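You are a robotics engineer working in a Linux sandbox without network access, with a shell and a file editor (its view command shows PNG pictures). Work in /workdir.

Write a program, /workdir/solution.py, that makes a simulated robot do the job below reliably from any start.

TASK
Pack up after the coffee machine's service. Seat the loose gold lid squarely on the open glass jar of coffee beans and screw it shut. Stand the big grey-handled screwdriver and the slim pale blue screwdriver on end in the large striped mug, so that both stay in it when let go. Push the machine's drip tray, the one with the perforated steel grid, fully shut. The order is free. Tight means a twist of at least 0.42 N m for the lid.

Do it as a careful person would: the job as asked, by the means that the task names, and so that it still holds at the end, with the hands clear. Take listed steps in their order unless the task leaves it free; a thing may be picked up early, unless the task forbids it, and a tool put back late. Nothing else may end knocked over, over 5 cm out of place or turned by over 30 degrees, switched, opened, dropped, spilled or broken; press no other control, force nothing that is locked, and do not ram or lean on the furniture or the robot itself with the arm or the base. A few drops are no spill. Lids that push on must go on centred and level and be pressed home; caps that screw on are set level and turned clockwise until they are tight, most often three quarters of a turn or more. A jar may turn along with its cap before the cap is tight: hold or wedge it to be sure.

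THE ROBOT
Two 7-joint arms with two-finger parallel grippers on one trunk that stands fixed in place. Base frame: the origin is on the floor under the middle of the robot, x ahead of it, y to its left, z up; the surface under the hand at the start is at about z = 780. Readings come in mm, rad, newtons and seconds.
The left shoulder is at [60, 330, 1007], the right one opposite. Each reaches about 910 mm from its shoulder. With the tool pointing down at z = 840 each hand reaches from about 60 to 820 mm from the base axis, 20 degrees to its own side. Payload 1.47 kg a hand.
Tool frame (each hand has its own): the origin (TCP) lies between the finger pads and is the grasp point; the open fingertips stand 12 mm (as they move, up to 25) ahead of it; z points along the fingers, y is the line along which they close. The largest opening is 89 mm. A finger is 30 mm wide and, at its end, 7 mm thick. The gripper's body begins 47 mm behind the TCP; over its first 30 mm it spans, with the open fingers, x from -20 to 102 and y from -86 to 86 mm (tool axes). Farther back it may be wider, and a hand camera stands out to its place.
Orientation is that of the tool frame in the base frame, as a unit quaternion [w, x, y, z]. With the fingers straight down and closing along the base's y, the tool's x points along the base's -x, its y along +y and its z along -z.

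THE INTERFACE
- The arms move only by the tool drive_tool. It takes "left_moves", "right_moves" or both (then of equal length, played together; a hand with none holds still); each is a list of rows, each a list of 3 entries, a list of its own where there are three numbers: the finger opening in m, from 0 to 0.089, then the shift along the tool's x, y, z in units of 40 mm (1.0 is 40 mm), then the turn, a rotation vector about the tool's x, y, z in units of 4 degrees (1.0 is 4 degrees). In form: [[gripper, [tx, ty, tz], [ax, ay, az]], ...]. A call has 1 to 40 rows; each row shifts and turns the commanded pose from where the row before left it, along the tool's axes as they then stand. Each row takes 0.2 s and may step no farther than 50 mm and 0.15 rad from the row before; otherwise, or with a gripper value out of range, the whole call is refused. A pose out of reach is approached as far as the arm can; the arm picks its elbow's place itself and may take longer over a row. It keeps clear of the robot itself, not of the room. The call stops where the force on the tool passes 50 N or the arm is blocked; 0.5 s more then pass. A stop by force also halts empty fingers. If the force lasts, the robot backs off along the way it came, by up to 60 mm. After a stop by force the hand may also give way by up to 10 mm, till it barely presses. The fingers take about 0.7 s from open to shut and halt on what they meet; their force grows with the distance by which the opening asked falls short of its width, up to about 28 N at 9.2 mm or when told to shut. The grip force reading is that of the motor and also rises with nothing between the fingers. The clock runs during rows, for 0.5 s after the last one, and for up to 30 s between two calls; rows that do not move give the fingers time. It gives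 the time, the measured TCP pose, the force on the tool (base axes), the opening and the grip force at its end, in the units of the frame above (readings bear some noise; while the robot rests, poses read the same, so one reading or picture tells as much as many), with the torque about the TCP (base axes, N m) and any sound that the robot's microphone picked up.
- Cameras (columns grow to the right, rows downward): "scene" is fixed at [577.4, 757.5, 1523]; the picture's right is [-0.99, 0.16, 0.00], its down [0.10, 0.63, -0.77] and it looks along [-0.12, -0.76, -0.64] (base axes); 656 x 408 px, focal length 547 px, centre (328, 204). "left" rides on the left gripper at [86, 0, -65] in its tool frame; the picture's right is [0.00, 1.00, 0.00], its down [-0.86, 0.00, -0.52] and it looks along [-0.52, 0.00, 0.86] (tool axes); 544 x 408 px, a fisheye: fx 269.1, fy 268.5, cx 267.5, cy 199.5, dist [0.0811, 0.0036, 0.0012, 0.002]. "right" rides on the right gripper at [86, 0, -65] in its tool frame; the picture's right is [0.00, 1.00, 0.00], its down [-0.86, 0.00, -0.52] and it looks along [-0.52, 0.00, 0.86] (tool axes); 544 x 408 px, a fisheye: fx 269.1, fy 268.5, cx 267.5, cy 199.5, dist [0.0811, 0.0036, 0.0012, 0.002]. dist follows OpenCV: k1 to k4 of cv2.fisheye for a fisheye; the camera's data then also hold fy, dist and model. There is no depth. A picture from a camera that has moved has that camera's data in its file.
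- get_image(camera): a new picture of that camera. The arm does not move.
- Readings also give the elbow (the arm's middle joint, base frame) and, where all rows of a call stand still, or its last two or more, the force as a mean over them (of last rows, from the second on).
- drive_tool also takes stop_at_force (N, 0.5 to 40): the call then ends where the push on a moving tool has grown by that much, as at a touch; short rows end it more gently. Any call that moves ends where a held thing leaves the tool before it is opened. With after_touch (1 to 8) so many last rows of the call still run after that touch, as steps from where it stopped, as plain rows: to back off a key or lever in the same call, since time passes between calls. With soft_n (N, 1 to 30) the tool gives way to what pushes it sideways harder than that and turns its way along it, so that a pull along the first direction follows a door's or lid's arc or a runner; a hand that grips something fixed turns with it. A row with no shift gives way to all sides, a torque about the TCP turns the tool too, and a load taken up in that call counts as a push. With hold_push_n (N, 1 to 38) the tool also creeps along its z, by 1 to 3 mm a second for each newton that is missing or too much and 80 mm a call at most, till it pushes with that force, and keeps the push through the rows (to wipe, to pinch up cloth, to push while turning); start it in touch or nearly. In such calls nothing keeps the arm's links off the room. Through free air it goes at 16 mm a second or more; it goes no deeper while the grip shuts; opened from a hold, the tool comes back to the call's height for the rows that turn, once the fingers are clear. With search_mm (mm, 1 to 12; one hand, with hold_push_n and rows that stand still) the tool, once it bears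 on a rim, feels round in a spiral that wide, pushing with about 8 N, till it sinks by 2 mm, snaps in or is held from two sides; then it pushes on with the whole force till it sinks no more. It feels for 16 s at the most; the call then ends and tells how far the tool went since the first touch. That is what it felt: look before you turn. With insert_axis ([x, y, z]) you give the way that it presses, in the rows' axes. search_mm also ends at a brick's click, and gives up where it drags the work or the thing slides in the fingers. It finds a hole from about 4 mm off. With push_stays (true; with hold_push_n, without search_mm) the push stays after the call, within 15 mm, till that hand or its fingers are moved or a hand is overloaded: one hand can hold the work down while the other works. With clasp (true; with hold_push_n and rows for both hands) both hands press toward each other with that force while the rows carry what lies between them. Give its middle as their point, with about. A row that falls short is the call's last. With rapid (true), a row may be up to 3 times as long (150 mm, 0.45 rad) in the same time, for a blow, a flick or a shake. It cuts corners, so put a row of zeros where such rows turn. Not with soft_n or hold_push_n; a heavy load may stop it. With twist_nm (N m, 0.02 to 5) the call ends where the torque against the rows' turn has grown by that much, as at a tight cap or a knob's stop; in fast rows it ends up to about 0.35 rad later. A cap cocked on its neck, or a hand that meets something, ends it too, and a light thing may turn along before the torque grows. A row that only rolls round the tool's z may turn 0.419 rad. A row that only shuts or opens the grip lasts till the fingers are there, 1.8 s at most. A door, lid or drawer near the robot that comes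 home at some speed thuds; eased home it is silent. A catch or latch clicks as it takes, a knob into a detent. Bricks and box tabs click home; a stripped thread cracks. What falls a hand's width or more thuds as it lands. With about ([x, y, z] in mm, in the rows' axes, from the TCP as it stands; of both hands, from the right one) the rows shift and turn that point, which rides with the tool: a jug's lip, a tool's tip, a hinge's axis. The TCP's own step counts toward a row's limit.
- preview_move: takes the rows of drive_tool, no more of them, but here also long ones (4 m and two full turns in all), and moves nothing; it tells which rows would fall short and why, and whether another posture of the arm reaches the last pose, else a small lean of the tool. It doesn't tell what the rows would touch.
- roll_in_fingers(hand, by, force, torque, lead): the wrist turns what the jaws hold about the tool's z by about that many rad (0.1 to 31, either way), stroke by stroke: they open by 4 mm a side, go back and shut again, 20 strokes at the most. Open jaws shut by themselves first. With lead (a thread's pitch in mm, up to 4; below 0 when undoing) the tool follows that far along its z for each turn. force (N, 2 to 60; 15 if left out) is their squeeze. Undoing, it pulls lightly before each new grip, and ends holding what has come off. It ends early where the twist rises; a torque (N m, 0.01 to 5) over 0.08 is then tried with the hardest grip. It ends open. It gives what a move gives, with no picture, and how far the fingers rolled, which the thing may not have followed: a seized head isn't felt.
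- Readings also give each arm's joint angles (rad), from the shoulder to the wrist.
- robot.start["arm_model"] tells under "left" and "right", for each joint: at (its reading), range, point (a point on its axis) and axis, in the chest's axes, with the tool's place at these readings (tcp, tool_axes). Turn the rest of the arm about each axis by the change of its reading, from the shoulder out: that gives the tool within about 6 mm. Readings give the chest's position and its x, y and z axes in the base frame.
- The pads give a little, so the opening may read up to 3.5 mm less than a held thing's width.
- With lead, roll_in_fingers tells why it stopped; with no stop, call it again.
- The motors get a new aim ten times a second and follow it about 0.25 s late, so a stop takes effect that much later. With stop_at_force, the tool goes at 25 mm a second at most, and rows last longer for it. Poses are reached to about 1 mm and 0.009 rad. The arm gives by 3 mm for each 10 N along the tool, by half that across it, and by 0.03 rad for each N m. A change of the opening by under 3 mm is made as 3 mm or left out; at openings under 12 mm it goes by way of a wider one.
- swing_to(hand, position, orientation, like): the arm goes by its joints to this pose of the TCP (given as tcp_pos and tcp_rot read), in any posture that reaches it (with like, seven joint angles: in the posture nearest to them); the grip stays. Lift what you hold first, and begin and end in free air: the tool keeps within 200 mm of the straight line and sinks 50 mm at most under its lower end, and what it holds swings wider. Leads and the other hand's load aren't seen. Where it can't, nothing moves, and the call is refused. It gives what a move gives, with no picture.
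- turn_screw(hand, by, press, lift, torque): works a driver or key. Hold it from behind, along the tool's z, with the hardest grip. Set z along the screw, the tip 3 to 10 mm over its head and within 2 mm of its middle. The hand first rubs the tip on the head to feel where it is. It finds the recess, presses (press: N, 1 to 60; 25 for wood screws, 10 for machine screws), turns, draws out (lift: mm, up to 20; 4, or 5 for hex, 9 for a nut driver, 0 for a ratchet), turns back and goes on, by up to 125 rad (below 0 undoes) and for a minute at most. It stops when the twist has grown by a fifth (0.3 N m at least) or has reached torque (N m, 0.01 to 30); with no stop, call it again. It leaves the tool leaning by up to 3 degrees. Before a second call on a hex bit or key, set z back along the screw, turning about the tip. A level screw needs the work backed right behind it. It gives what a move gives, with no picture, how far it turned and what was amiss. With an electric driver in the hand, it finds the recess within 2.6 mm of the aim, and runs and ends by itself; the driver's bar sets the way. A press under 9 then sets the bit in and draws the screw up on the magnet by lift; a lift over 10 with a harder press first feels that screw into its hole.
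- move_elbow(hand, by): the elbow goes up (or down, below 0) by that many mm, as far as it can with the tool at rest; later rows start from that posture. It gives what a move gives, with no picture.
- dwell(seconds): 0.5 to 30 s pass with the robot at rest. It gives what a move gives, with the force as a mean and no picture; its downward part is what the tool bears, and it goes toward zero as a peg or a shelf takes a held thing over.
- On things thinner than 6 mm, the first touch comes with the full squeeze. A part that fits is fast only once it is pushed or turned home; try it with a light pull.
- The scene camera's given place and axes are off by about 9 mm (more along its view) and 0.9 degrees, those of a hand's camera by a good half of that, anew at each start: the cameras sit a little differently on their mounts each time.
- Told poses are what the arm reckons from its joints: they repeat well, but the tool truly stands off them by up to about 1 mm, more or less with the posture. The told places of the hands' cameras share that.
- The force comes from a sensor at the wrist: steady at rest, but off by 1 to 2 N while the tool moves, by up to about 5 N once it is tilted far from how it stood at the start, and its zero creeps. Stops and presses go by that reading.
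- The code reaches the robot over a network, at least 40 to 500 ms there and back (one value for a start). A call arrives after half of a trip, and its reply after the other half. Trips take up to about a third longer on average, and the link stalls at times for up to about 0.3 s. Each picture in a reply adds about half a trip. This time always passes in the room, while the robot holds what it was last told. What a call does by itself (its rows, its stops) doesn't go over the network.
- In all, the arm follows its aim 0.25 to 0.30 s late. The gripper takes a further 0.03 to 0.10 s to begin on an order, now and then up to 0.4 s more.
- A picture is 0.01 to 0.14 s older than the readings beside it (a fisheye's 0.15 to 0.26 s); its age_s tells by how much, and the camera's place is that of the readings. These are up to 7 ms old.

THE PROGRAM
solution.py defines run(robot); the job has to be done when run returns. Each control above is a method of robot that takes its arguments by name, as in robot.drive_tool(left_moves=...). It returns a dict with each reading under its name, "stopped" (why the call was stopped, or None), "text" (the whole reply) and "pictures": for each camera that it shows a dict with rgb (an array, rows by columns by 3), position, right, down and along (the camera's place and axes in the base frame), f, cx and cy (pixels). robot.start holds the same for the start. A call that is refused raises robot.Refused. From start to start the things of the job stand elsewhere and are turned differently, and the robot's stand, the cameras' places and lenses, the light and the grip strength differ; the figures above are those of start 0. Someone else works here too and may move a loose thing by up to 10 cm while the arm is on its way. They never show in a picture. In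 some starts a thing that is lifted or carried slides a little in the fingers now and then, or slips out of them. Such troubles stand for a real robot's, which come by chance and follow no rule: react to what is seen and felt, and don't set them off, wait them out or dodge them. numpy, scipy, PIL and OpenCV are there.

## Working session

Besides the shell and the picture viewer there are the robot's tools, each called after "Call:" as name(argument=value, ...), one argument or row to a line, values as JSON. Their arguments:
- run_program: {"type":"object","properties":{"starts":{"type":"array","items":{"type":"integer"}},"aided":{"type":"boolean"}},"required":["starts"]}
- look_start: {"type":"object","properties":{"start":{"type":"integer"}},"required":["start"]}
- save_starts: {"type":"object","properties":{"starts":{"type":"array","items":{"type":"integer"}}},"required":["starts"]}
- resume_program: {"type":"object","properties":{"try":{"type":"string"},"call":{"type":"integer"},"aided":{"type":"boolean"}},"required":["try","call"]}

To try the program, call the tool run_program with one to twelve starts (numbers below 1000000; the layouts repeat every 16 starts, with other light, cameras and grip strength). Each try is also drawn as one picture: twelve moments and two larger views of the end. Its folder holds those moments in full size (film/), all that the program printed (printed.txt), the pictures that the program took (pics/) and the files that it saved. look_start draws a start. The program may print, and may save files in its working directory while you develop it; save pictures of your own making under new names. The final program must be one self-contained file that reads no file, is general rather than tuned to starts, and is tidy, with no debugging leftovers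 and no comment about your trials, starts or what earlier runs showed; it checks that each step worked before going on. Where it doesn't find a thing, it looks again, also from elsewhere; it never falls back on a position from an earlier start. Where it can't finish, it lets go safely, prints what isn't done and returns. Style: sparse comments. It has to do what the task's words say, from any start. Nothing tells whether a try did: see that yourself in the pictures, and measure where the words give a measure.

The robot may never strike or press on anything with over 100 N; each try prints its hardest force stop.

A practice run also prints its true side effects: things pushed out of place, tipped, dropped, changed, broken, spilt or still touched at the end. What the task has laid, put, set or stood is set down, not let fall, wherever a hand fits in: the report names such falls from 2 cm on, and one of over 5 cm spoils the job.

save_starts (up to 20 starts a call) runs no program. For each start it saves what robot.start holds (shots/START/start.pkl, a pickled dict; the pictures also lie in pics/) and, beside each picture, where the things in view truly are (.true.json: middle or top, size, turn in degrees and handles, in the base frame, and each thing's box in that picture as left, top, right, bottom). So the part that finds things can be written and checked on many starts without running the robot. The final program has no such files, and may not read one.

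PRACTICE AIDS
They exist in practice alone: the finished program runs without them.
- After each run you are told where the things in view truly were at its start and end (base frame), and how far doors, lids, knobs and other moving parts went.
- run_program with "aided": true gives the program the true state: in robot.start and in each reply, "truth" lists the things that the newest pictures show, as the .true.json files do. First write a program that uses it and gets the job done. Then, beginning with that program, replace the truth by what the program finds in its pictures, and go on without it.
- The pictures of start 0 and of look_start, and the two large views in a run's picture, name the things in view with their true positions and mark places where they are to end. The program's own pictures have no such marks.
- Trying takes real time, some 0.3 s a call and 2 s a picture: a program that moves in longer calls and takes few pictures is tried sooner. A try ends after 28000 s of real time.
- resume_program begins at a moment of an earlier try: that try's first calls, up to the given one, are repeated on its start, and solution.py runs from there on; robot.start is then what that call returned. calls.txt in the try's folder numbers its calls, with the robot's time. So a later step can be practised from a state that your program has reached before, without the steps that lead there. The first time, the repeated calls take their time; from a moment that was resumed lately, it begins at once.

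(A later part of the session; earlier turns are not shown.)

```bash
cd /workdir && ls -la . src dev runs && cat src/10_head.py src/20_arm.py src/90_debug.py
```

```text
.:
total 48
drwxr-xr-x  8 agent agent  4096 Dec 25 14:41 .
drwxr-xr-x 22 root  root   4096 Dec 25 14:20 ..
drwxr-xr-x  2 agent agent  4096 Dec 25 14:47 dev
drwxr-xr-x  2 agent agent  4096 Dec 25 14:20 pics
drwxr-xr-x 16 agent agent  4096 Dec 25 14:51 runs
drwxr-xr-x 18 agent agent  4096 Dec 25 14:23 shots
-rw-r--r--  1 agent agent 16222 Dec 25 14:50 solution.py
drwxr-xr-x  2 agent agent  4096 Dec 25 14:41 src
drwxr-xr-x  3 agent agent  4096 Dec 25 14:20 start0

dev:
total 22336
drwxr-xr-x 2 agent agent    4096 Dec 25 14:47 .
drwxr-xr-x 8 agent agent    4096 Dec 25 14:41 ..
-rw-r--r-- 1 agent agent    5702 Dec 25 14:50 aided.py
-rw-r--r-- 1 agent agent    4813 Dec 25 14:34 base.py
-rw-r--r-- 1 agent agent     674 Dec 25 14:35 cam.py
-rw-r--r-- 1 agent agent     766 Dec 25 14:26 exp1.py
-rw-r--r-- 1 agent agent    1527 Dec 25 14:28 exp2.py
-rw-r--r-- 1 agent agent     586 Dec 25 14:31 exp3.py
-rw-r--r-- 1 agent agent     899 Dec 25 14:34 exp4.py
-rw-r--r-- 1 agent agent     594 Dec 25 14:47 exp5.py
-rw-r--r-- 1 agent agent    2120 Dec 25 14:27 kin.py
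-rw-r--r-- 1 agent agent 2904537 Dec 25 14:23 m_left0.png
-rw-r--r-- 1 agent agent 2975747 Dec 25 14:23 m_left1.png
-rw-r--r-- 1 agent agent 2974699 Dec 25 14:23 m_right0.png
-rw-r--r-- 1 agent agent 2872966 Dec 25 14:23 m_right1.png
-rw-r--r-- 1 agent agent 3962074 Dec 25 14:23 m_scene0.png
-rw-r--r-- 1 agent agent 4071722 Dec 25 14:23 m_scene1.png
-rw-r--r-- 1 agent agent     912 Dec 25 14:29 mont.py
-rw-r--r-- 1 agent agent     758 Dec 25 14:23 summ.py
-rw-r--r-- 1 agent agent     742 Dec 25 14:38 t.py
-rw-r--r-- 1 agent agent 2329000 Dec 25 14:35 z.png
-rw-r--r-- 1 agent agent  692939 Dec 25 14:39 z2.png

runs:
total 64
drwxr-xr-x 16 agent agent 4096 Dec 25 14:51 .
drwxr-xr-x  8 agent agent 4096 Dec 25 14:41 ..
drwxr-xr-x  4 agent agent 4096 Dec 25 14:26 002_start0
drwxr-xr-x  4 agent agent 4096 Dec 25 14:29 003_start0
drwxr-xr-x  4 agent agent 4096 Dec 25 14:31 004_start0
drwxr-xr-x  4 agent agent 4096 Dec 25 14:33 005_start0
drwxr-xr-x  4 agent agent 4096 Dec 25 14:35 006_start0
drwxr-xr-x  4 agent agent 4096 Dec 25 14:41 007_start0
drwxr-xr-x  4 agent agent 4096 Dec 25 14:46 008_start0
drwxr-xr-x  4 agent agent 4096 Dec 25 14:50 009_start0
drwxr-xr-x  4 agent agent 4096 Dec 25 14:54 010_start1
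drwxr-xr-x  4 agent agent 4096 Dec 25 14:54 010_start10
drwxr-xr-x  4 agent agent 4096 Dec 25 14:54 010_start2
drwxr-xr-x  4 agent agent 4096 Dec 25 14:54 010_start3
drwxr-xr-x  4 agent agent 4096 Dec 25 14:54 010_start5
drwxr-xr-x  4 agent agent 4096 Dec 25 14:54 010_start6

src:
total 24
drwxr-xr-x 2 agent agent 4096 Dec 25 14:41 .
drwxr-xr-x 8 agent agent 4096 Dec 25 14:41 ..
-rw-r--r-- 1 agent agent 1512 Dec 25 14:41 10_head.py
-rw-r--r-- 1 agent agent 6728 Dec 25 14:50 20_arm.py
-rw-r--r-- 1 agent agent 2280 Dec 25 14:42 90_debug.py
"""Pack up after the coffee machine's service: shut the tray, close the jar, mug the drivers.

Lengths are in mm and, unless said otherwise, in the base frame.
"""
from collections import namedtuple

import cv2
import numpy as np
from scipy.optimize import least_squares, minimize
from scipy.spatial.transform import Rotation

UP = np.array([0.0, 0.0, 1.0])
OPEN = 89.0


class Trouble(Exception):
    """A step did not work out."""


def unit(v):
    v = np.asarray(v, float)
    return v / np.linalg.norm(v)


def turn(rotvec):
    return cv2.Rodrigues(np.asarray(rotvec, float))[0]


def rotvec_of(R):
    return Rotation.from_matrix(R).as_rotvec()


def heading(degrees):
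    a = np.radians(degrees)
    return np.array([np.cos(a), np.sin(a), 0.0])


def bearing(v):
    return float(np.degrees(np.arctan2(v[1], v[0])))


def wrap(degrees):
    return (degrees + 180.0) % 360.0 - 180.0


def at_height(xy, z):
    return np.array([xy[0], xy[1], z], float)


def apart(a, b):
    return float(np.hypot(a[0] - b[0], a[1] - b[1]))


def tool_axes(azimuth, tilt=0.0):
    """Camera side toward the azimuth, fingers leaning that way from straight down by tilt."""
    h, t = heading(azimuth), np.radians(tilt)
    x, z = h * np.cos(t) + UP * np.sin(t), h * np.sin(t) - UP * np.cos(t)
    return np.column_stack([x, np.cross(z, x), z])


def tip_reach(gap):
    """How far the fingertips stand ahead of the TCP; they swing on 55 mm links."""
    return np.sqrt(55.0 ** 2 - (35.5 - (OPEN - gap) / 2) ** 2) - 30.0


# ---------------------------------------------------------------- arms

class Chain:
    """Kinematics of one arm, from the model in robot.start."""

    def __init__(self, start, name):
        model = start["arm_model"][name]
        chest, axes = np.array(start["chest position"]), np.array(start["chest axes"]).T
        self.rest = np.array(model["at"])
        self.low, self.high = np.array(model["range"]).T
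        self.points = np.array(model["point"]) @ axes.T + chest
        self.axes = np.array([unit(axes @ a) for a in model["axis"]])
        self.tcp = axes @ model["tcp"] + chest
        self.tool = Rotation.from_matrix(axes @ np.array(model["tool_axes"]).T).as_matrix()

    def forward(self, q):
        R, t, points, axes = np.eye(3), np.zeros(3), [], []
        for point, axis, angle in zip(self.points, self.axes, q - self.rest):
            points.append(R @ point + t)
            axes.append(R @ axis)
            step = turn(axis * angle)
            R, t = R @ step, t + R @ (point - step @ point)
        return R @ self.tcp + t, R @ self.tool, np.array(points), np.array(axes)

    def solve(self, p, R, q):
        """Joints near q that reach the pose, the last one unbounded; None if out of reach."""
        q = np.array(q, float)
        for _ in range(25):
            now, now_R, points, axes = self.forward(q)
            miss = np.r_[(p - now) / 300, cv2.Rodrigues(R @ now_R.T)[0].ravel()]
            if np.linalg.norm(miss) < 3e-3:
                return q
            J = np.vstack([np.cross(axes, now - points).T / 300, axes.T])
            step = J.T @ np.linalg.solve(J @ J.T + 1e-3 * np.eye(6), miss)
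            q += step * min(1.0, 0.3 / np.abs(step).max())
            q[:6] = np.clip(q[:6], self.low[:6] + 0.06, self.high[:6] - 0.06)
        return None


class Path:
    """A straight move: the fingers swing the short way while the tool rolls about them."""

    def __init__(self, p0, R0, p1, R1):
        self.p0, self.R0, self.shift = p0, R0, p1 - p0
        axis = np.cross(R0[:, 2], R1[:, 2])
        sine = np.linalg.norm(axis)
        self.swing = axis / max(sine, 1e-9) * np.arctan2(sine, R0[:, 2] @ R1[:, 2])
        self.roll = rotvec_of((turn(self.swing) @ R0).T @ R1)[2]

    def at(self, u):
        return self.p0 + self.shift * u, turn(self.swing * u) @ self.R0 @ turn([0, 0, self.roll * u])

    def steps(self, stride, angle):
        turning = np.hypot(np.linalg.norm(self.swing), self.roll)
        return max(np.linalg.norm(self.shift) / stride, turning / angle)


class Arm:
    """One arm. p, R and gap are what it was last told; reply is what it last reported."""

    def __init__(self, robot, name):
        self.robot, self.name = robot, name
        self.chain = Chain(robot.start, name)
        self.reply = robot.start
        self.p, self.R = self.pose()
        self.gap = min(OPEN, self.read("finger_gap"))

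    def read(self, what):
        value = self.reply[f"{self.name}_{what}"]
        return np.array(value, float) if np.ndim(value) else float(value)

    def pose(self):
        w, x, y, z = self.read("tcp_rot")
        return self.read("tcp_pos"), Rotation.from_quat([x, y, z, w]).as_matrix()

    def route(self, p0, R0, p1, R1, q):
        """The path that keeps the wrist's roll in range, and the joints along it (or None)."""
        path = Path(p0, R0, p1, R1)
        for _ in range(2):
            joints = [q]
            count = int(path.steps(60.0, 0.35)) + 1
            for k in range(count):
                joints.append(self.chain.solve(*path.at((k + 1) / count), joints[-1]))
                if joints[-1] is None:
                    return path, None
            if abs(joints[-1][6]) < self.chain.high[6] - 0.03 or abs(path.roll) < 0.1:
                return path, joints
            path.roll -= 2 * np.pi * np.sign(path.roll)
        return path, None

    def rehearse(self, poses):
        """The joints on the way through these poses from where the arm is, or None."""
        p0, R0, trail = self.p, self.R, [self.read("joint angles")]
        for p, R in poses:
            joints = self.route(p0, R0, p, R, trail[-1])[1]
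            if joints is None:
                return None
            p0, R0, trail = p, R, trail + joints[1:]
        return trail

    def drive(self, rows, **options):
        """Play rows of (shift in mm, turn in rad); True if they all ran."""
        moves = [[self.gap / 1000, [float(v) / 40 for v in shift], [float(np.degrees(v)) / 4 for v in spin]]
                 for shift, spin in rows]
        self.reply = self.robot.drive_tool(**{self.name + "_moves": moves}, **options)
        p, R = self.pose()
        if self.reply["stopped"] or "out of reach" in self.reply["text"]:
            self.p, self.R = p, R
            return False
        for shift, spin in rows:
            self.p, self.R = self.p + self.R @ shift, self.R @ turn(spin)
        if np.linalg.norm(self.read("ft_force")) < 4.0:
            self.p, self.R = (self.p + p) / 2, self.R @ turn(rotvec_of(self.R.T @ R) / 2)
        return True

    def try_move(self, p, R=None, stride=40.0, angle=0.13, **options):
        p, R = np.asarray(p, float), self.R if R is None else R
        path, joints = self.route(self.p, self.R, p, R, self.read("joint angles"))
        if joints is None:
            raise Trouble(f"the {self.name} hand cannot reach {np.round(p)}")
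        count = int(np.ceil(path.steps(stride, angle) + 1.0))
        shares = np.minimum(1.0, 0.5 * np.minimum(np.arange(count) + 1, count - np.arange(count)))
        poses = [path.at(u) for u in np.r_[0, np.cumsum(shares)] / shares.sum()]
        rows = [(A.T @ (b - a), rotvec_of(A.T @ B)) for (a, A), (b, B) in zip(poses, poses[1:])]
        rows.append((np.zeros(3), np.zeros(3)))
        return all(self.drive(rows[k:k + 40], **options) for k in range(0, len(rows), 40))

    def move(self, p, R=None, **options):
        if not self.try_move(p, R, **options):
            raise Trouble(f"the {self.name} hand was stopped on its way to {np.round(p)}")

    def feel(self, p, force, R=None, stride=4.0):
        """Creep toward p; True if the tool met something on the way."""
        return not self.try_move(p, R, stride=stride, angle=0.03, stop_at_force=force)

    def settle(self, p, R):
        """Go to the pose, and again while the arm stands noticeably off it."""
        for _ in range(3):
            self.move(p, R)
            now, now_R = self.pose()
            if np.linalg.norm(now - p) < 0.8 and np.linalg.norm(rotvec_of(now_R.T @ R)) < 0.008:
                break

    def grip(self, gap):
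        self.gap = float(gap)
        self.drive([(np.zeros(3), np.zeros(3))] * 2)
        return self.read("finger_gap")




# ---- development only
import pickle, time, traceback
class Recorder:
    def __init__(s, robot):
        s.r = robot; s.start = robot.start; s.Refused = robot.Refused; s.shots = []; s.T = {}; s.last = robot.start; s.tag = ''
        s.log = open('log.txt', 'w'); s.note(robot.start); s.n = 0
    def note(s, r):
        for t in r.get('truth') or []:
            if t['name'] == 'lid' and max(t['size']) < 60: t['name'] = 'cap'
            s.T[t['name']] = t
    def __getattr__(s, name):
        def call(**kw):
            r = getattr(s.r, name)(**kw); s.note(r); s.n += 1
            st = [f.name for f in traceback.extract_stack()[:-1] if f.filename == traceback.extract_stack()[-1].filename and f.name not in ('run', '_run', 'try_move', 'drive', '<genexpr>', '<listcomp>')]
            where = '/'.join(st[-3:])
            if name == 'get_image':
                cam = kw['camera']
                s.shots.append(dict(tag=where, n=s.n, cam=cam, pic=r['pictures'][cam], truth=r.get('truth'), state={k: v for k, v in s.last.items() if k not in ('pictures', 'truth', 'text')}))
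                print(s.n, 'pic', len(s.shots) - 1, cam, where, file=s.log)
            elif 'time_s' in r:
                s.last = r
                for h in ('left', 'right'):
                    if h + '_moves' in kw or kw.get('hand') == h:
                        extra = [l[:110] for l in r['text'].split('\n') if not l.startswith(('time_s', 'left_', 'right_', 'chest', 'left joints', 'right joints'))]
                        print(s.n, r['time_s'], where, h[0], r[h + '_tcp_pos'], 'F', r[h + '_ft_force'], 'T', r[h + '_ft_torque'], 'gap', r[h + '_finger_gap'], r[h + '_grip_force'], 'q', np.round(r[h + '_joint angles'], 1).tolist(), *extra, file=s.log)
            s.log.flush()
            return r
        return call
def dbg(*a):
    print('   #', *[np.round(x, 2).tolist() if isinstance(x, (np.ndarray, float, np.floating)) else x for x in a], file=REC.log)
_run = run
def run(robot):
    global REC
    REC = Recorder(robot); t = time.process_time()
    try:
        _run(REC)
    finally:
        print('cpu', round(time.process_time() - t, 1))
        for sh in REC.shots: sh['pic'] = dict(sh['pic'], rgb=None)
        pickle.dump(dict(shots=REC.shots), open('shots.pkl', 'wb'))
```

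```bash
cd /workdir && cat dev/aided.py dev/cam.py dev/mont.py dev/summ.py
```

```text
Driver = namedtuple("Driver", "name length handle width grip")
BLUE = Driver("blue", 130., 72., 15., 14.)
GREY = Driver("grey", 219., 108., 22., 60.)
TABLE = 780.
def snap(robot,cam): return robot.get_image(camera=cam)
def truth(robot,name):
    for cam in ('left','scene','right'):
        r=snap(robot,cam)
        for t in r['truth']:
            if t['name']==name:
                dbg(name,t['centre'],t.get('yaw'),t.get('tilt')); return t
    return robot.T[name]
def tray(robot,right):
    right.move([340,-190,1060],tool_axes(180)); snap(robot,'right')
    h=np.array(robot.T['drip tray']['handles'][0]); z=TABLE+40
    right.move([h[0]-50,h[1],960]); snap(robot,'right'); right.grip(0)
    right.move([h[0]-40,h[1],z],tool_axes(180,-10))
    right.feel([h[0]+30,h[1],z],14,tool_axes(180,-25),stride=5)
    right.feel([h[0]+150,h[1],z],14,stride=5)
    right.move(right.p-[40,0,0]); right.gap=OPEN
    right.move([h[0]-20,h[1],1000],tool_axes(180)); snap(robot,'right')
    right.move([330,-180,1060])
def survey(robot,left):
    for p,az,t in (([400,260,1040],180,-5),([420,220,1040],270,-5),([520,240,1020],360,25),([450,330,1030],440,5)):
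        left.move(p,tool_axes(az,t)); snap(robot,'left')
def lid(robot,left,right):
    jar=np.array(truth(robot,'bean jar')['centre']); c=np.array(robot.T['lid']['centre'])
    az=bearing(c-jar); az=az if abs(wrap(az-165))>25 else 200
    R=tool_axes(az)
    left.move(at_height(c,TABLE+200),R); c=np.array(truth(robot,'lid')['centre'])
    left.move(at_height(c,TABLE+70)); c=np.array(truth(robot,'lid')['centre'])
    left.settle(at_height(c,TABLE+30),R); left.feel(at_height(left.p,TABLE+20.5),5)
    left.grip(0); snap(robot,'left')
    left.move(at_height(c,TABLE+175),stride=25); snap(robot,'left')
    haz=bearing(jar-[60,-330,0])+20
    R=tool_axes(haz+45)
    left.move(at_height(jar-50*R[:,0],TABLE+175),R,stride=25); jar=np.array(truth(robot,'bean jar')['centre'])
    left.move(at_height(jar,TABLE+175),stride=25); jar=np.array(truth(robot,'bean jar')['centre']); truth(robot,'lid')
    left.settle(at_height(jar,TABLE+146),R)
    left.feel(at_height(left.p,TABLE+120),4,stride=2); truth(robot,'lid')
    seat=left.pose()[0]
    left.grip(82)
    H=tool_axes(haz,80); g=at_height(jar,TABLE+58)-6*H[:,2]
    right.move([350,-60,1040],tool_axes(90,80))
    pre=g-110*H[:,2]
    right.move(pre+60*UP,H); snap(robot,'right')
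    right.move(pre); right.settle(g-45*H[:,2],H); snap(robot,'right')
    right.feel(right.p+45*H[:,2],5); right.grip(0); truth(robot,'bean jar'); snap(robot,'scene')
    z=(np.zeros(3),np.zeros(3)); done=False
    for k in range(8):
        zero=left.read('ft_torque')[2]; left.grip(0)
        ok=left.drive([([0,0,0.05],[0,0,np.radians(5)])]*18+[z],twist_nm=0.2); truth(robot,'lid')
        if not ok:
            for j in range(16):
                left.drive([([0,0,0],[0,0,np.radians(2.5)]),z,z])
                if left.read('ft_torque')[2]-zero>0.62: done=True; break
        if done: break
        left.grip(82); left.move(left.pose()[0],R)
    snap(robot,'scene')
    left.grip(OPEN); right.grip(OPEN); left.move(left.p+80*UP); truth(robot,'lid')
    right.move(right.p-110*H[:,2],stride=15); right.move(right.p+60*UP); right.move([350,-60,1040],tool_axes(90,80)); right.move([300,-250,1060],tool_axes(180))
def driver(robot,left,d,lean_az,lean,offset):
    name=d.name+' screwdriver'; beta=30
    t=robot.T[name]; c=np.array(t['centre'])
    left.move(at_height(c-[110,0,0],TABLE+200),tool_axes(0,beta))
    def spot():
        t=truth(robot,name); u=-heading(t['yaw']); R=tool_axes(bearing(u),beta)
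        g=at_height(np.array(t['centre'])+u*(d.grip-d.length/2),TABLE+1.5)
        p=g-R@[-15,0,tip_reach(d.width)]-u*4
        return u,R,p,at_height(g,TABLE+d.width/2-0.5)
    u,R,p,g=spot(); left.gap=d.width+22
    left.move(p+60*UP,R); u,R,p,g=spot()
    left.settle(p+25*UP,R); snap(robot,'left'); left.feel(left.p-25*UP,4,stride=3); left.grip(0); snap(robot,'left')
    P,Rm=left.pose(); tip=Rm.T@(g+u*(d.length-d.grip)-P); ax=Rm.T@u
    left.move(left.p+30*UP,stride=10); snap(robot,'left'); left.move(left.p+130*UP,stride=25); truth(robot,name)
    m=robot.T['striped mug']; mug=np.array(m['centre'])-16.5*heading(m['yaw'])
    def hold(tippos,lean):
        down=-np.sin(np.radians(lean))*heading(lean_az)-np.cos(np.radians(lean))*UP
        back=heading(130); back=unit(back-down*(back@down))
        b_t=unit(np.array([0,0,-1.])-ax*(-ax[2]))
        R=np.column_stack([down,back,np.cross(down,back)])@np.column_stack([ax,b_t,np.cross(ax,b_t)]).T
        return tippos-R@tip,R
    side=heading(lean_az+90)*offset
    left.move(*hold(at_height(mug+[-30,120,0],TABLE+120),15),stride=25); m=truth(robot,'striped mug'); snap(robot,'scene'); mug=np.array(m['centre'])-16.5*heading(m['yaw'])
    left.move(*hold(at_height(mug+side,TABLE+120),15),stride=25); truth(robot,name); snap(robot,'scene')
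    left.move(*hold(at_height(mug+side,TABLE+80),15),stride=15)
    back=27 if d is GREY else 15
    p,R=hold(at_height(mug+side-back*heading(lean_az),TABLE+16),lean); left.feel(p,4,R)
    left.feel(left.p-18*UP,3,stride=2); dbg('tip',left.pose()[0]+left.pose()[1]@tip); truth(robot,name); snap(robot,'scene')
    left.grip(d.width+20); truth(robot,name)
    left.move(left.p-50*left.R[:,2],stride=12); left.move(left.p+60*UP); truth(robot,name); truth(robot,'striped mug'); snap(robot,'scene')
def run(robot):
    left,right=Arm(robot,'left'),Arm(robot,'right')
    tray(robot,right); survey(robot,left); lid(robot,left,right)
    driver(robot,left,BLUE,300,10,0)
    driver(robot,left,GREY,20,32,10)
    left.gap=OPEN
    left.move([450,200,1080],tool_axes(0,20)); snap(robot,'left'); snap(robot,'scene')
import numpy as np, cv2
from scipy.spatial.transform import Rotation as Rot
def Rc(p): return Rot.from_matrix(np.column_stack([p['right'],p['down'],p['along']])).as_matrix()
def project(p,X):
    c=(np.asarray(X,float)-p['position'])@Rc(p)
    r=np.hypot(c[...,0],c[...,1])+1e-9
    if p.get('model')=='fisheye':
        t=np.arctan2(r,c[...,2]); k=p['dist']; t2=t*t
        s=t*(1+t2*(k[0]+t2*(k[1]+t2*(k[2]+t2*k[3]))))/r
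    else: s=1/np.maximum(c[...,2],1e-6)
    return np.stack([p['cx']+p['f']*c[...,0]*s,p['cy']+p.get('fy',p['f'])*c[...,1]*s],-1)
def warp(p,X):
    uv=project(p,X).astype(np.float32)
    return cv2.remap(p['rgb'],uv[...,0],uv[...,1],cv2.INTER_CUBIC)
import pickle,sys,cv2,numpy as np
def mont(ims,cols,out,scale=1):
    h=max(i.shape[0] for i in ims); w=max(i.shape[1] for i in ims)
    ims=[np.pad(i,((0,h-i.shape[0]),(0,w-i.shape[1]),(0,0))) for i in ims]
    while len(ims)%cols: ims.append(np.zeros_like(ims[0]))
    g=np.vstack([np.hstack(ims[i:i+cols]) for i in range(0,len(ims),cols)])
    if scale!=1: g=cv2.resize(g,None,fx=scale,fy=scale,interpolation=cv2.INTER_AREA if scale<1 else cv2.INTER_CUBIC)
    cv2.imwrite(out,g[...,::-1])
if __name__=='__main__':
    S=pickle.load(open(sys.argv[1]+'/shots.pkl','rb'))['shots']
    idx=list(map(int,sys.argv[2:])) or range(len(S))
    ims=[]
    for i in idx:
        im=S[i]['pic']['rgb'].copy()
        if im.shape[1]>544: im=cv2.resize(im,(544,338),interpolation=cv2.INTER_AREA)
        cv2.putText(im,f"{i} {S[i]['tag']}",(4,16),0,0.55,(255,0,255),2); ims.append(im)
    mont(ims,3,'/workdir/dev/z.png')
import json,pickle,sys,glob
import numpy as np
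for s in map(int,sys.argv[1:]):
    T={}
    for c in ['scene','right','left']:
        for t in json.load(open(f'shots/{s}/pics/000_{c}.true.json'))['things']:
            T[t['name']]=t
    d=pickle.load(open(f'shots/{s}/start.pkl','rb'))
    print('==',s,'L',d['left_tcp_pos'],d['left_tcp_rot'],'R',d['right_tcp_pos'],d['right_tcp_rot'],'chest',d['chest position'],d['chest axes'][0],'cam',d['pictures']['scene']['position'],d['pictures']['scene']['f'])
    for n,t in T.items():
        if n in('drip tray',):
            print('  ',n,t['centre'],t['handles'],t['axis'],t['now'])
        elif 'size' in t and n not in ('brew unit',):
            print('  ',n,t['centre'],t['size'],t['yaw'],t['foot_top_z'])
```

```bash
cd /workdir && grep -v ' pic ' runs/010_start6/log.txt | cut -c1-260 | sed -n 20,90p; cat runs/010_start6/printed.txt
```

```text
27 47.0 lid/feel l [330.3, 220.4, 801.1] F [0.2, 0.1, -0.1] T [-0.01, 0.03, 0.01] gap 89.0 0.1 q [0.9, -0.3, -0.6, 2.9, -0.3, 0.6, -0.6]
28 48.6 lid/grip l [330.3, 220.3, 801.2] F [0.0, 0.1, -0.2] T [-0.01, 0.01, 0.0] gap 71.0 27.9 q [0.9, -0.3, -0.6, 2.9, -0.3, 0.6, -0.6]
30 51.4 lid/move l [329.5, 219.3, 955.6] F [0.2, 0.3, -0.1] T [-0.05, 0.03, -0.01] gap 71.0 27.5 q [0.9, -0.7, -0.4, 2.6, -0.3, 1.2, -0.6]
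32 57.1 lid/move l [320.2, 311.6, 955.1] F [0.4, -0.1, -0.2] T [0.01, 0.06, 0.01] gap 71.0 27.0 q [1.3, -1.3, -0.8, 2.6, -0.8, 1.7, -3.0]
   # bean jar [284.0, 346.0, 839.0] 17.0 0
34 59.0 lid/move l [284.3, 345.6, 954.8] F [0.2, -0.1, -0.5] T [0.01, 0.03, 0.0] gap 71.0 27.6 q [1.3, -1.6, -0.8, 2.7, -0.8, 1.9, -3.0]
   # bean jar [284.0, 346.0, 839.0] 17.0 0
   # lid [285.0, 346.0, 941.0] 27.0 1
37 60.9 lid/settle/move l [283.7, 346.0, 926.5] F [0.0, 0.3, -0.1] T [-0.04, -0.01, 0.0] gap 71.0 28.1 q [1.2, -1.6, -0.9, 2.8, -0.9, 1.9, -3.0]
38 63.8 lid/feel l [283.9, 345.9, 911.0] F [0.5, 0.1, 0.3] T [-0.07, 0.12, 0.01] gap 71.0 27.8 q [1.2, -1.6, -0.9, 2.8, -1.0, 1.8, -3.0] stopped in row 11 (left hand): the force on the tool changed by as much as was asked; the commanded pose now l
   # lid [285.0, 346.0, 897.0] 27.0 1
40 65.4 lid/grip l [283.9, 345.9, 911.0] F [0.4, 0.1, -0.3] T [-0.01, 0.05, 0.0] gap 82.6 0.0 q [1.2, -1.6, -0.9, 2.8, -1.0, 1.8, -3.0]
41 69.9 lid/move r [350.2, -59.8, 1040.2] F [0.2, 0.3, -1.5] T [0.22, 0.02, 0.04] gap 89.0 0.1 q [0.4, -0.5, -0.2, 2.7, 1.5, 1.2, -2.3]
42 72.9 lid/move r [287.0, 231.8, 918.3] F [0.3, 0.3, -1.6] T [0.25, 0.02, 0.05] gap 89.0 0.0 q [0.8, 0.3, 0.2, 2.3, 2.4, 0.9, -2.8]
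44 74.9 lid/move r [287.3, 231.8, 858.2] F [0.1, 0.1, -1.7] T [0.27, 0.02, 0.03] gap 89.0 0.0 q [0.8, 0.5, 0.2, 2.2, 2.4, 1.0, -2.9]
45 76.4 lid/settle/move r [285.5, 296.5, 847.3] F [0.0, 0.2, -1.4] T [0.24, 0.0, 0.0] gap 89.0 0.1 q [0.9, 0.6, 0.2, 2.0, 2.5, 0.9, -2.9]
46 77.8 lid/settle/move r [285.0, 295.4, 847.5] F [0.1, 0.2, -1.9] T [0.28, 0.02, 0.03] gap 89.0 0.1 q [0.9, 0.6, 0.2, 2.0, 2.5, 0.9, -2.9]
47 79.2 lid/settle/move r [285.0, 295.4, 847.5] F [0.3, 0.3, -1.9] T [0.29, 0.02, 0.05] gap 89.0 0.1 q [0.9, 0.6, 0.2, 2.0, 2.5, 0.9, -2.9]
49 83.1 lid/feel r [284.1, 339.6, 839.0] F [-0.1, 0.6, -1.8] T [0.27, 0.02, -0.01] gap 89.0 0.0 q [1.0, 0.7, 0.2, 1.8, 2.5, 0.8, -2.9]
50 84.9 lid/grip r [284.4, 339.1, 838.6] F [0.6, 0.4, -1.6] T [0.23, 0.07, 0.06] gap 80.6 27.4 q [1.0, 0.7, 0.2, 1.8, 2.5, 0.8, -2.9]
   # bean jar [285.0, 348.0, 839.0] 18.0 0
53 86.8 lid/grip l [284.4, 346.3, 911.1] F [0.4, 0.0, 0.0] T [0.01, 0.05, 0.0] gap 71.0 27.4 q [1.2, -1.6, -0.9, 2.8, -1.0, 1.8, -3.0]
54 89.0 lid l [284.1, 345.2, 911.1] F [1.5, 3.0, -0.3] T [0.05, -0.09, 0.07] gap 71.0 28.0 q [1.6, -2.0, -0.8, 2.7, -1.1, 2.3, -3.1] left hand out of reach, approached as far as the arm can: row 5 (row 5: joint 2, 7 at its end (1 is at the sho
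   # lid [284.0, 346.0, 897.0] 8.0 0
56 90.6 lid l [284.4, 345.0, 911.1] F [1.4, 3.3, -0.7] T [-0.01, -0.14, 0.06] gap 71.0 27.6 q [1.6, -2.0, -0.8, 2.7, -1.1, 2.3, -3.1]
57 92.0 lid l [284.1, 344.2, 911.5] F [2.0, 3.9, -1.6] T [0.15, -0.09, 0.07] gap 71.0 27.3 q [1.6, -2.0, -0.8, 2.7, -1.1, 2.3, -3.1]
58 93.3 lid l [284.7, 343.5, 911.9] F [1.9, 5.7, -2.8] T [0.21, -0.15, 0.07] gap 71.0 28.1 q [1.6, -2.0, -0.8, 2.7, -1.1, 2.3, -3.1]
59 94.6 lid l [284.4, 343.0, 912.0] F [2.4, 6.6, -3.2] T [0.24, -0.27, 0.06] gap 71.0 27.4 q [1.6, -2.0, -0.8, 2.7, -1.1, 2.3, -3.1]
60 96.0 lid l [284.5, 342.2, 912.2] F [2.3, 6.2, -3.2] T [0.26, -0.24, 0.06] gap 71.0 27.4 q [1.6, -2.0, -0.8, 2.7, -1.1, 2.3, -3.1]
61 97.3 lid l [284.3, 342.2, 913.1] F [2.9, 7.8, -7.4] T [0.34, -0.34, 0.07] gap 71.0 28.0 q [1.6, -2.0, -0.8, 2.7, -1.1, 2.3, -3.1]
62 98.6 lid l [284.6, 341.5, 913.2] F [2.7, 7.9, -7.5] T [0.35, -0.35, 0.05] gap 71.0 27.8 q [1.6, -2.0, -0.8, 2.7, -1.1, 2.3, -3.1]
63 99.9 lid l [283.9, 340.6, 913.8] F [3.5, 9.1, -8.4] T [0.44, -0.39, 0.06] gap 71.0 28.0 q [1.7, -2.0, -0.8, 2.7, -1.1, 2.3, -3.1]
64 101.3 lid l [284.2, 339.6, 914.7] F [3.7, 11.1, -10.2] T [0.5, -0.5, 0.05] gap 71.0 27.7 q [1.7, -2.0, -0.8, 2.7, -1.1, 2.3, -3.1]
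65 102.7 lid l [284.1, 339.6, 915.4] F [3.7, 11.4, -11.3] T [0.48, -0.59, 0.04] gap 71.0 27.5 q [1.7, -2.0, -0.8, 2.7, -1.1, 2.3, -3.1]
66 104.0 lid l [284.0, 337.9, 915.9] F [4.2, 11.5, -11.6] T [0.46, -0.51, 0.02] gap 71.0 27.1 q [1.7, -2.0, -0.8, 2.7, -1.1, 2.3, -3.1]
67 105.3 lid l [283.6, 337.4, 916.3] F [5.1, 12.6, -12.1] T [0.48, -0.54, 0.03] gap 71.0 27.1 q [1.7, -2.0, -0.8, 2.7, -1.1, 2.3, -3.1]
68 106.7 lid l [283.4, 335.9, 917.2] F [5.2, 12.5, -12.5] T [0.45, -0.56, 0.01] gap 71.0 27.3 q [1.7, -2.0, -0.8, 2.7, -1.1, 2.4, -3.1]
69 108.1 lid l [283.9, 334.6, 918.1] F [5.1, 13.0, -13.2] T [0.38, -0.57, 0.01] gap 71.0 27.9 q [1.7, -2.0, -0.8, 2.7, -1.0, 2.4, -3.1]
70 109.5 lid l [283.3, 333.9, 918.8] F [5.7, 12.8, -14.2] T [0.4, -0.5, 0.0] gap 71.0 27.8 q [1.8, -2.0, -0.8, 2.7, -1.0, 2.4, -3.1]
71 110.8 lid l [282.4, 332.2, 919.3] F [6.3, 12.7, -14.8] T [0.36, -0.55, -0.02] gap 71.0 27.7 q [1.8, -2.0, -0.8, 2.7, -1.0, 2.4, -3.1]
72 113.5 lid/grip l [283.7, 333.9, 916.4] F [0.0, 0.0, -0.5] T [0.0, 0.0, 0.01] gap 82.6 0.1 q [1.8, -2.0, -0.8, 2.7, -1.1, 2.4, -3.1]
73 115.9 lid/move l [282.2, 322.5, 927.2] F [-2.0, 0.1, 0.5] T [0.09, -0.1, -0.09] gap 82.9 1.1 q [1.5, -1.7, -0.9, 2.7, -0.9, 2.0, -2.5]
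74 117.8 lid/grip l [284.0, 323.8, 930.7] F [0.7, 3.3, 9.4] T [0.16, 0.08, -0.05] gap 0.0 22.0 q [1.5, -1.7, -0.8, 2.7, -0.9, 2.0, -2.5]
75 121.8 lid l [282.3, 320.6, 930.9] F [-4.4, -0.2, 9.0] T [0.19, 0.18, 0.07] gap 0.0 21.8 q [1.8, -2.0, -0.8, 2.7, -1.0, 2.3, -3.1] left hand out of reach, approached as far as the arm can: row 10 (row 10: joint 2, 7 at its end (1 is at the s
   # lid [289.0, 340.0, 900.0] 34.0 9
77 123.4 lid l [281.6, 320.1, 930.9] F [-2.4, 1.3, 5.7] T [0.07, 0.09, 0.04] gap 0.0 22.3 q [1.8, -2.0, -0.8, 2.7, -1.0, 2.3, -3.1]
78 125.0 lid l [282.5, 318.8, 931.1] F [-0.4, 0.1, 0.3] T [0.01, -0.03, 0.01] gap 0.0 21.9 q [1.8, -2.0, -0.8, 2.7, -1.0, 2.3, -3.1] stopped in row 3 (left hand): the held thing left the tool; the commanded pose is now the measured one
79 126.3 lid l [282.0, 317.8, 931.0] F [0.1, -0.1, -0.3] T [0.01, 0.02, 0.01] gap 0.0 21.0 q [1.8, -2.0, -0.8, 2.7, -1.0, 2.4, -3.1]
80 127.7 lid l [281.7, 316.9, 932.3] F [0.1, 0.6, -0.4] T [-0.09, 0.03, 0.01] gap 0.0 22.2 q [1.8, -2.0, -0.8, 2.6, -1.0, 2.4, -3.1]
81 129.0 lid l [281.3, 315.9, 933.2] F [0.0, 0.1, -0.4] T [-0.02, -0.01, 0.0] gap 0.0 22.3 q [1.9, -2.0, -0.7, 2.6, -1.0, 2.4, -3.1]
82 130.4 lid l [280.9, 314.6, 934.2] F [0.0, 0.2, -0.4] T [-0.03, -0.01, 0.0] gap 0.0 21.6 q [1.9, -2.0, -0.7, 2.6, -1.0, 2.4, -3.1]
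83 131.7 lid l [280.9, 313.7, 935.3] F [-0.2, 0.5, -0.1] T [-0.08, -0.02, 0.01] gap 0.0 21.9 q [1.9, -2.0, -0.7, 2.6, -1.0, 2.4, -3.1]
84 133.1 lid l [280.5, 313.2, 936.2] F [0.1, 0.3, -0.6] T [-0.04, 0.01, 0.0] gap 0.0 21.7 q [1.9, -2.0, -0.7, 2.6, -1.0, 2.4, -3.1]
85 134.4 lid l [279.9, 312.1, 937.1] F [0.2, 0.4, -0.4] T [-0.05, 0.03, 0.0] gap 0.0 21.5 q [1.9, -2.0, -0.7, 2.6, -1.0, 2.4, -3.1]
86 135.7 lid l [279.1, 311.2, 938.4] F [0.0, 0.1, -0.4] T [-0.02, 0.0, 0.0] gap 0.0 22.0 q [1.9, -2.0, -0.7, 2.6, -1.0, 2.4, -3.1]
87 137.1 lid l [279.9, 309.9, 939.2] F [0.2, 0.2, 0.1] T [-0.04, 0.04, 0.01] gap 0.0 21.6 q [2.0, -2.0, -0.7, 2.6, -1.0, 2.4, -3.1]
88 138.5 lid l [279.5, 309.0, 940.5] F [-0.1, 0.3, -0.3] T [-0.04, 0.0, 0.01] gap 0.0 21.7 q [2.0, -2.0, -0.7, 2.6, -1.0, 2.4, -3.1]
89 139.8 lid l [279.2, 308.0, 941.5] F [-0.1, 0.2, -0.7] T [-0.02, -0.01, 0.01] gap 0.0 21.7 q [2.0, -2.0, -0.7, 2.6, -1.0, 2.4, -3.1]
90 141.2 lid l [277.9, 307.4, 942.2] F [-0.1, 1.0, -0.1] T [-0.09, -0.01, 0.01] gap 0.0 21.4 q [2.0, -2.0, -0.7, 2.6, -0.9, 2.4, -3.1]
91 142.5 lid l [277.6, 307.1, 943.4] F [0.3, 2.1, -0.7] T [-0.08, 0.02, 0.0] gap 0.0 22.0 q [2.0, -2.0, -0.7, 2.6, -0.9, 2.4, -3.1]
92 143.8 lid l [277.3, 306.3, 944.2] F [0.2, 2.6, -0.7] T [-0.03, 0.0, 0.01] gap 0.0 21.6 q [2.0, -2.0, -0.7, 2.6, -0.9, 2.5, -3.1]
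93 145.6 lid/grip l [277.9, 305.7, 944.4] F [0.4, 0.2, -0.1] T [-0.03, 0.05, 0.01] gap 81.6 0.1 q [2.0, -2.0, -0.7, 2.6, -0.9, 2.5, -3.1]
94 147.9 lid/move l [277.9, 305.4, 944.6] F [-0.2, 0.0, -0.3] T [0.0, -0.02, 0.01] gap 81.6 0.0 q [1.7, -1.8, -0.8, 2.7, -0.9, 2.1, -2.6]
95 149.7 lid/grip l [277.6, 305.5, 944.8] F [-1.0, 1.9, -0.3] T [-0.04, -0.01, 0.0] gap 0.0 20.9 q [1.7, -1.8, -0.8, 2.7, -0.9, 2.1, -2.6]
96 152.2 lid l [277.3, 304.5, 945.4] F [1.1, 5.8, -1.9] T [-0.02, -0.03, 0.02] gap 0.0 20.5 q [1.9, -2.0, -0.7, 2.6, -1.0, 2.4, -3.1] left hand out of reach, approached as far as the arm can: row 9 (row 9: joint 2, 7 at its end (1 is at the sho
   # lid [286.0, 337.0, 900.0] 35.0 10
98 153.8 lid l [277.1, 303.9, 946.1] F [1.8, 6.8, -2.6] T [0.0, 0.03, 0.02] gap 0.0 20.6 q [2.0, -2.0, -0.7, 2.6, -0.9, 2.4, -3.1]
99 155.2 lid l [276.2, 303.3, 946.8] F [2.2, 8.1, -2.3] T [-0.05, 0.02, 0.02] gap 0.0 20.5 q [2.0, -2.0, -0.7, 2.6, -0.9, 2.4, -3.1]
100 156.5 lid l [276.7, 302.6, 948.0] F [1.6, 8.9, -2.5] T [-0.04, 0.06, 0.01] gap 0.0 20.8 q [2.0, -2.0, -0.7, 2.6, -0.9, 2.4, -3.1]
101 157.8 lid l [276.3, 301.8, 949.0] F [1.5, 9.4, -1.8] T [0.03, -0.02, 0.02] gap 0.0 20.6 q [2.0, -2.0, -0.7, 2.6, -0.9, 2.4, -3.1]
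102 159.2 lid l [275.9, 301.3, 949.4] F [2.3, 10.4, -3.2] T [0.05, 0.02, 0.02] gap 0.0 20.5 q [2.0, -2.0, -0.7, 2.6, -0.9, 2.4, -3.1]
cpu 0.7
Traceback (most recent call last):
  File "solution.py", line 350, in run
    _run(REC)
    ~~~~^^^^^
  File "solution.py", line 308, in run
    tray(robot,right); survey(robot,left); lid(robot,left,right)
                                           ~~~^^^^^^^^^^^^^^^^^^
  File "solution.py", line 272, in lid
    left.grip(82); left.move(left.pose()[0],R)
                   ~~~~~~~~~^^^^^^^^^^^^^^^^^^
  File "solution.py", line 194, in move
    if not self.try_move(p, R, **options):
           ~~~~~~~~~~~~~^^^^^^^^^^^^^^^^^
  File "solution.py", line 185, in try_move
    raise Trouble(f"the {self.name} hand cannot reach {np.round(p)}")
<run_path>.Trouble: the left hand cannot reach [273. 300. 959.]
```

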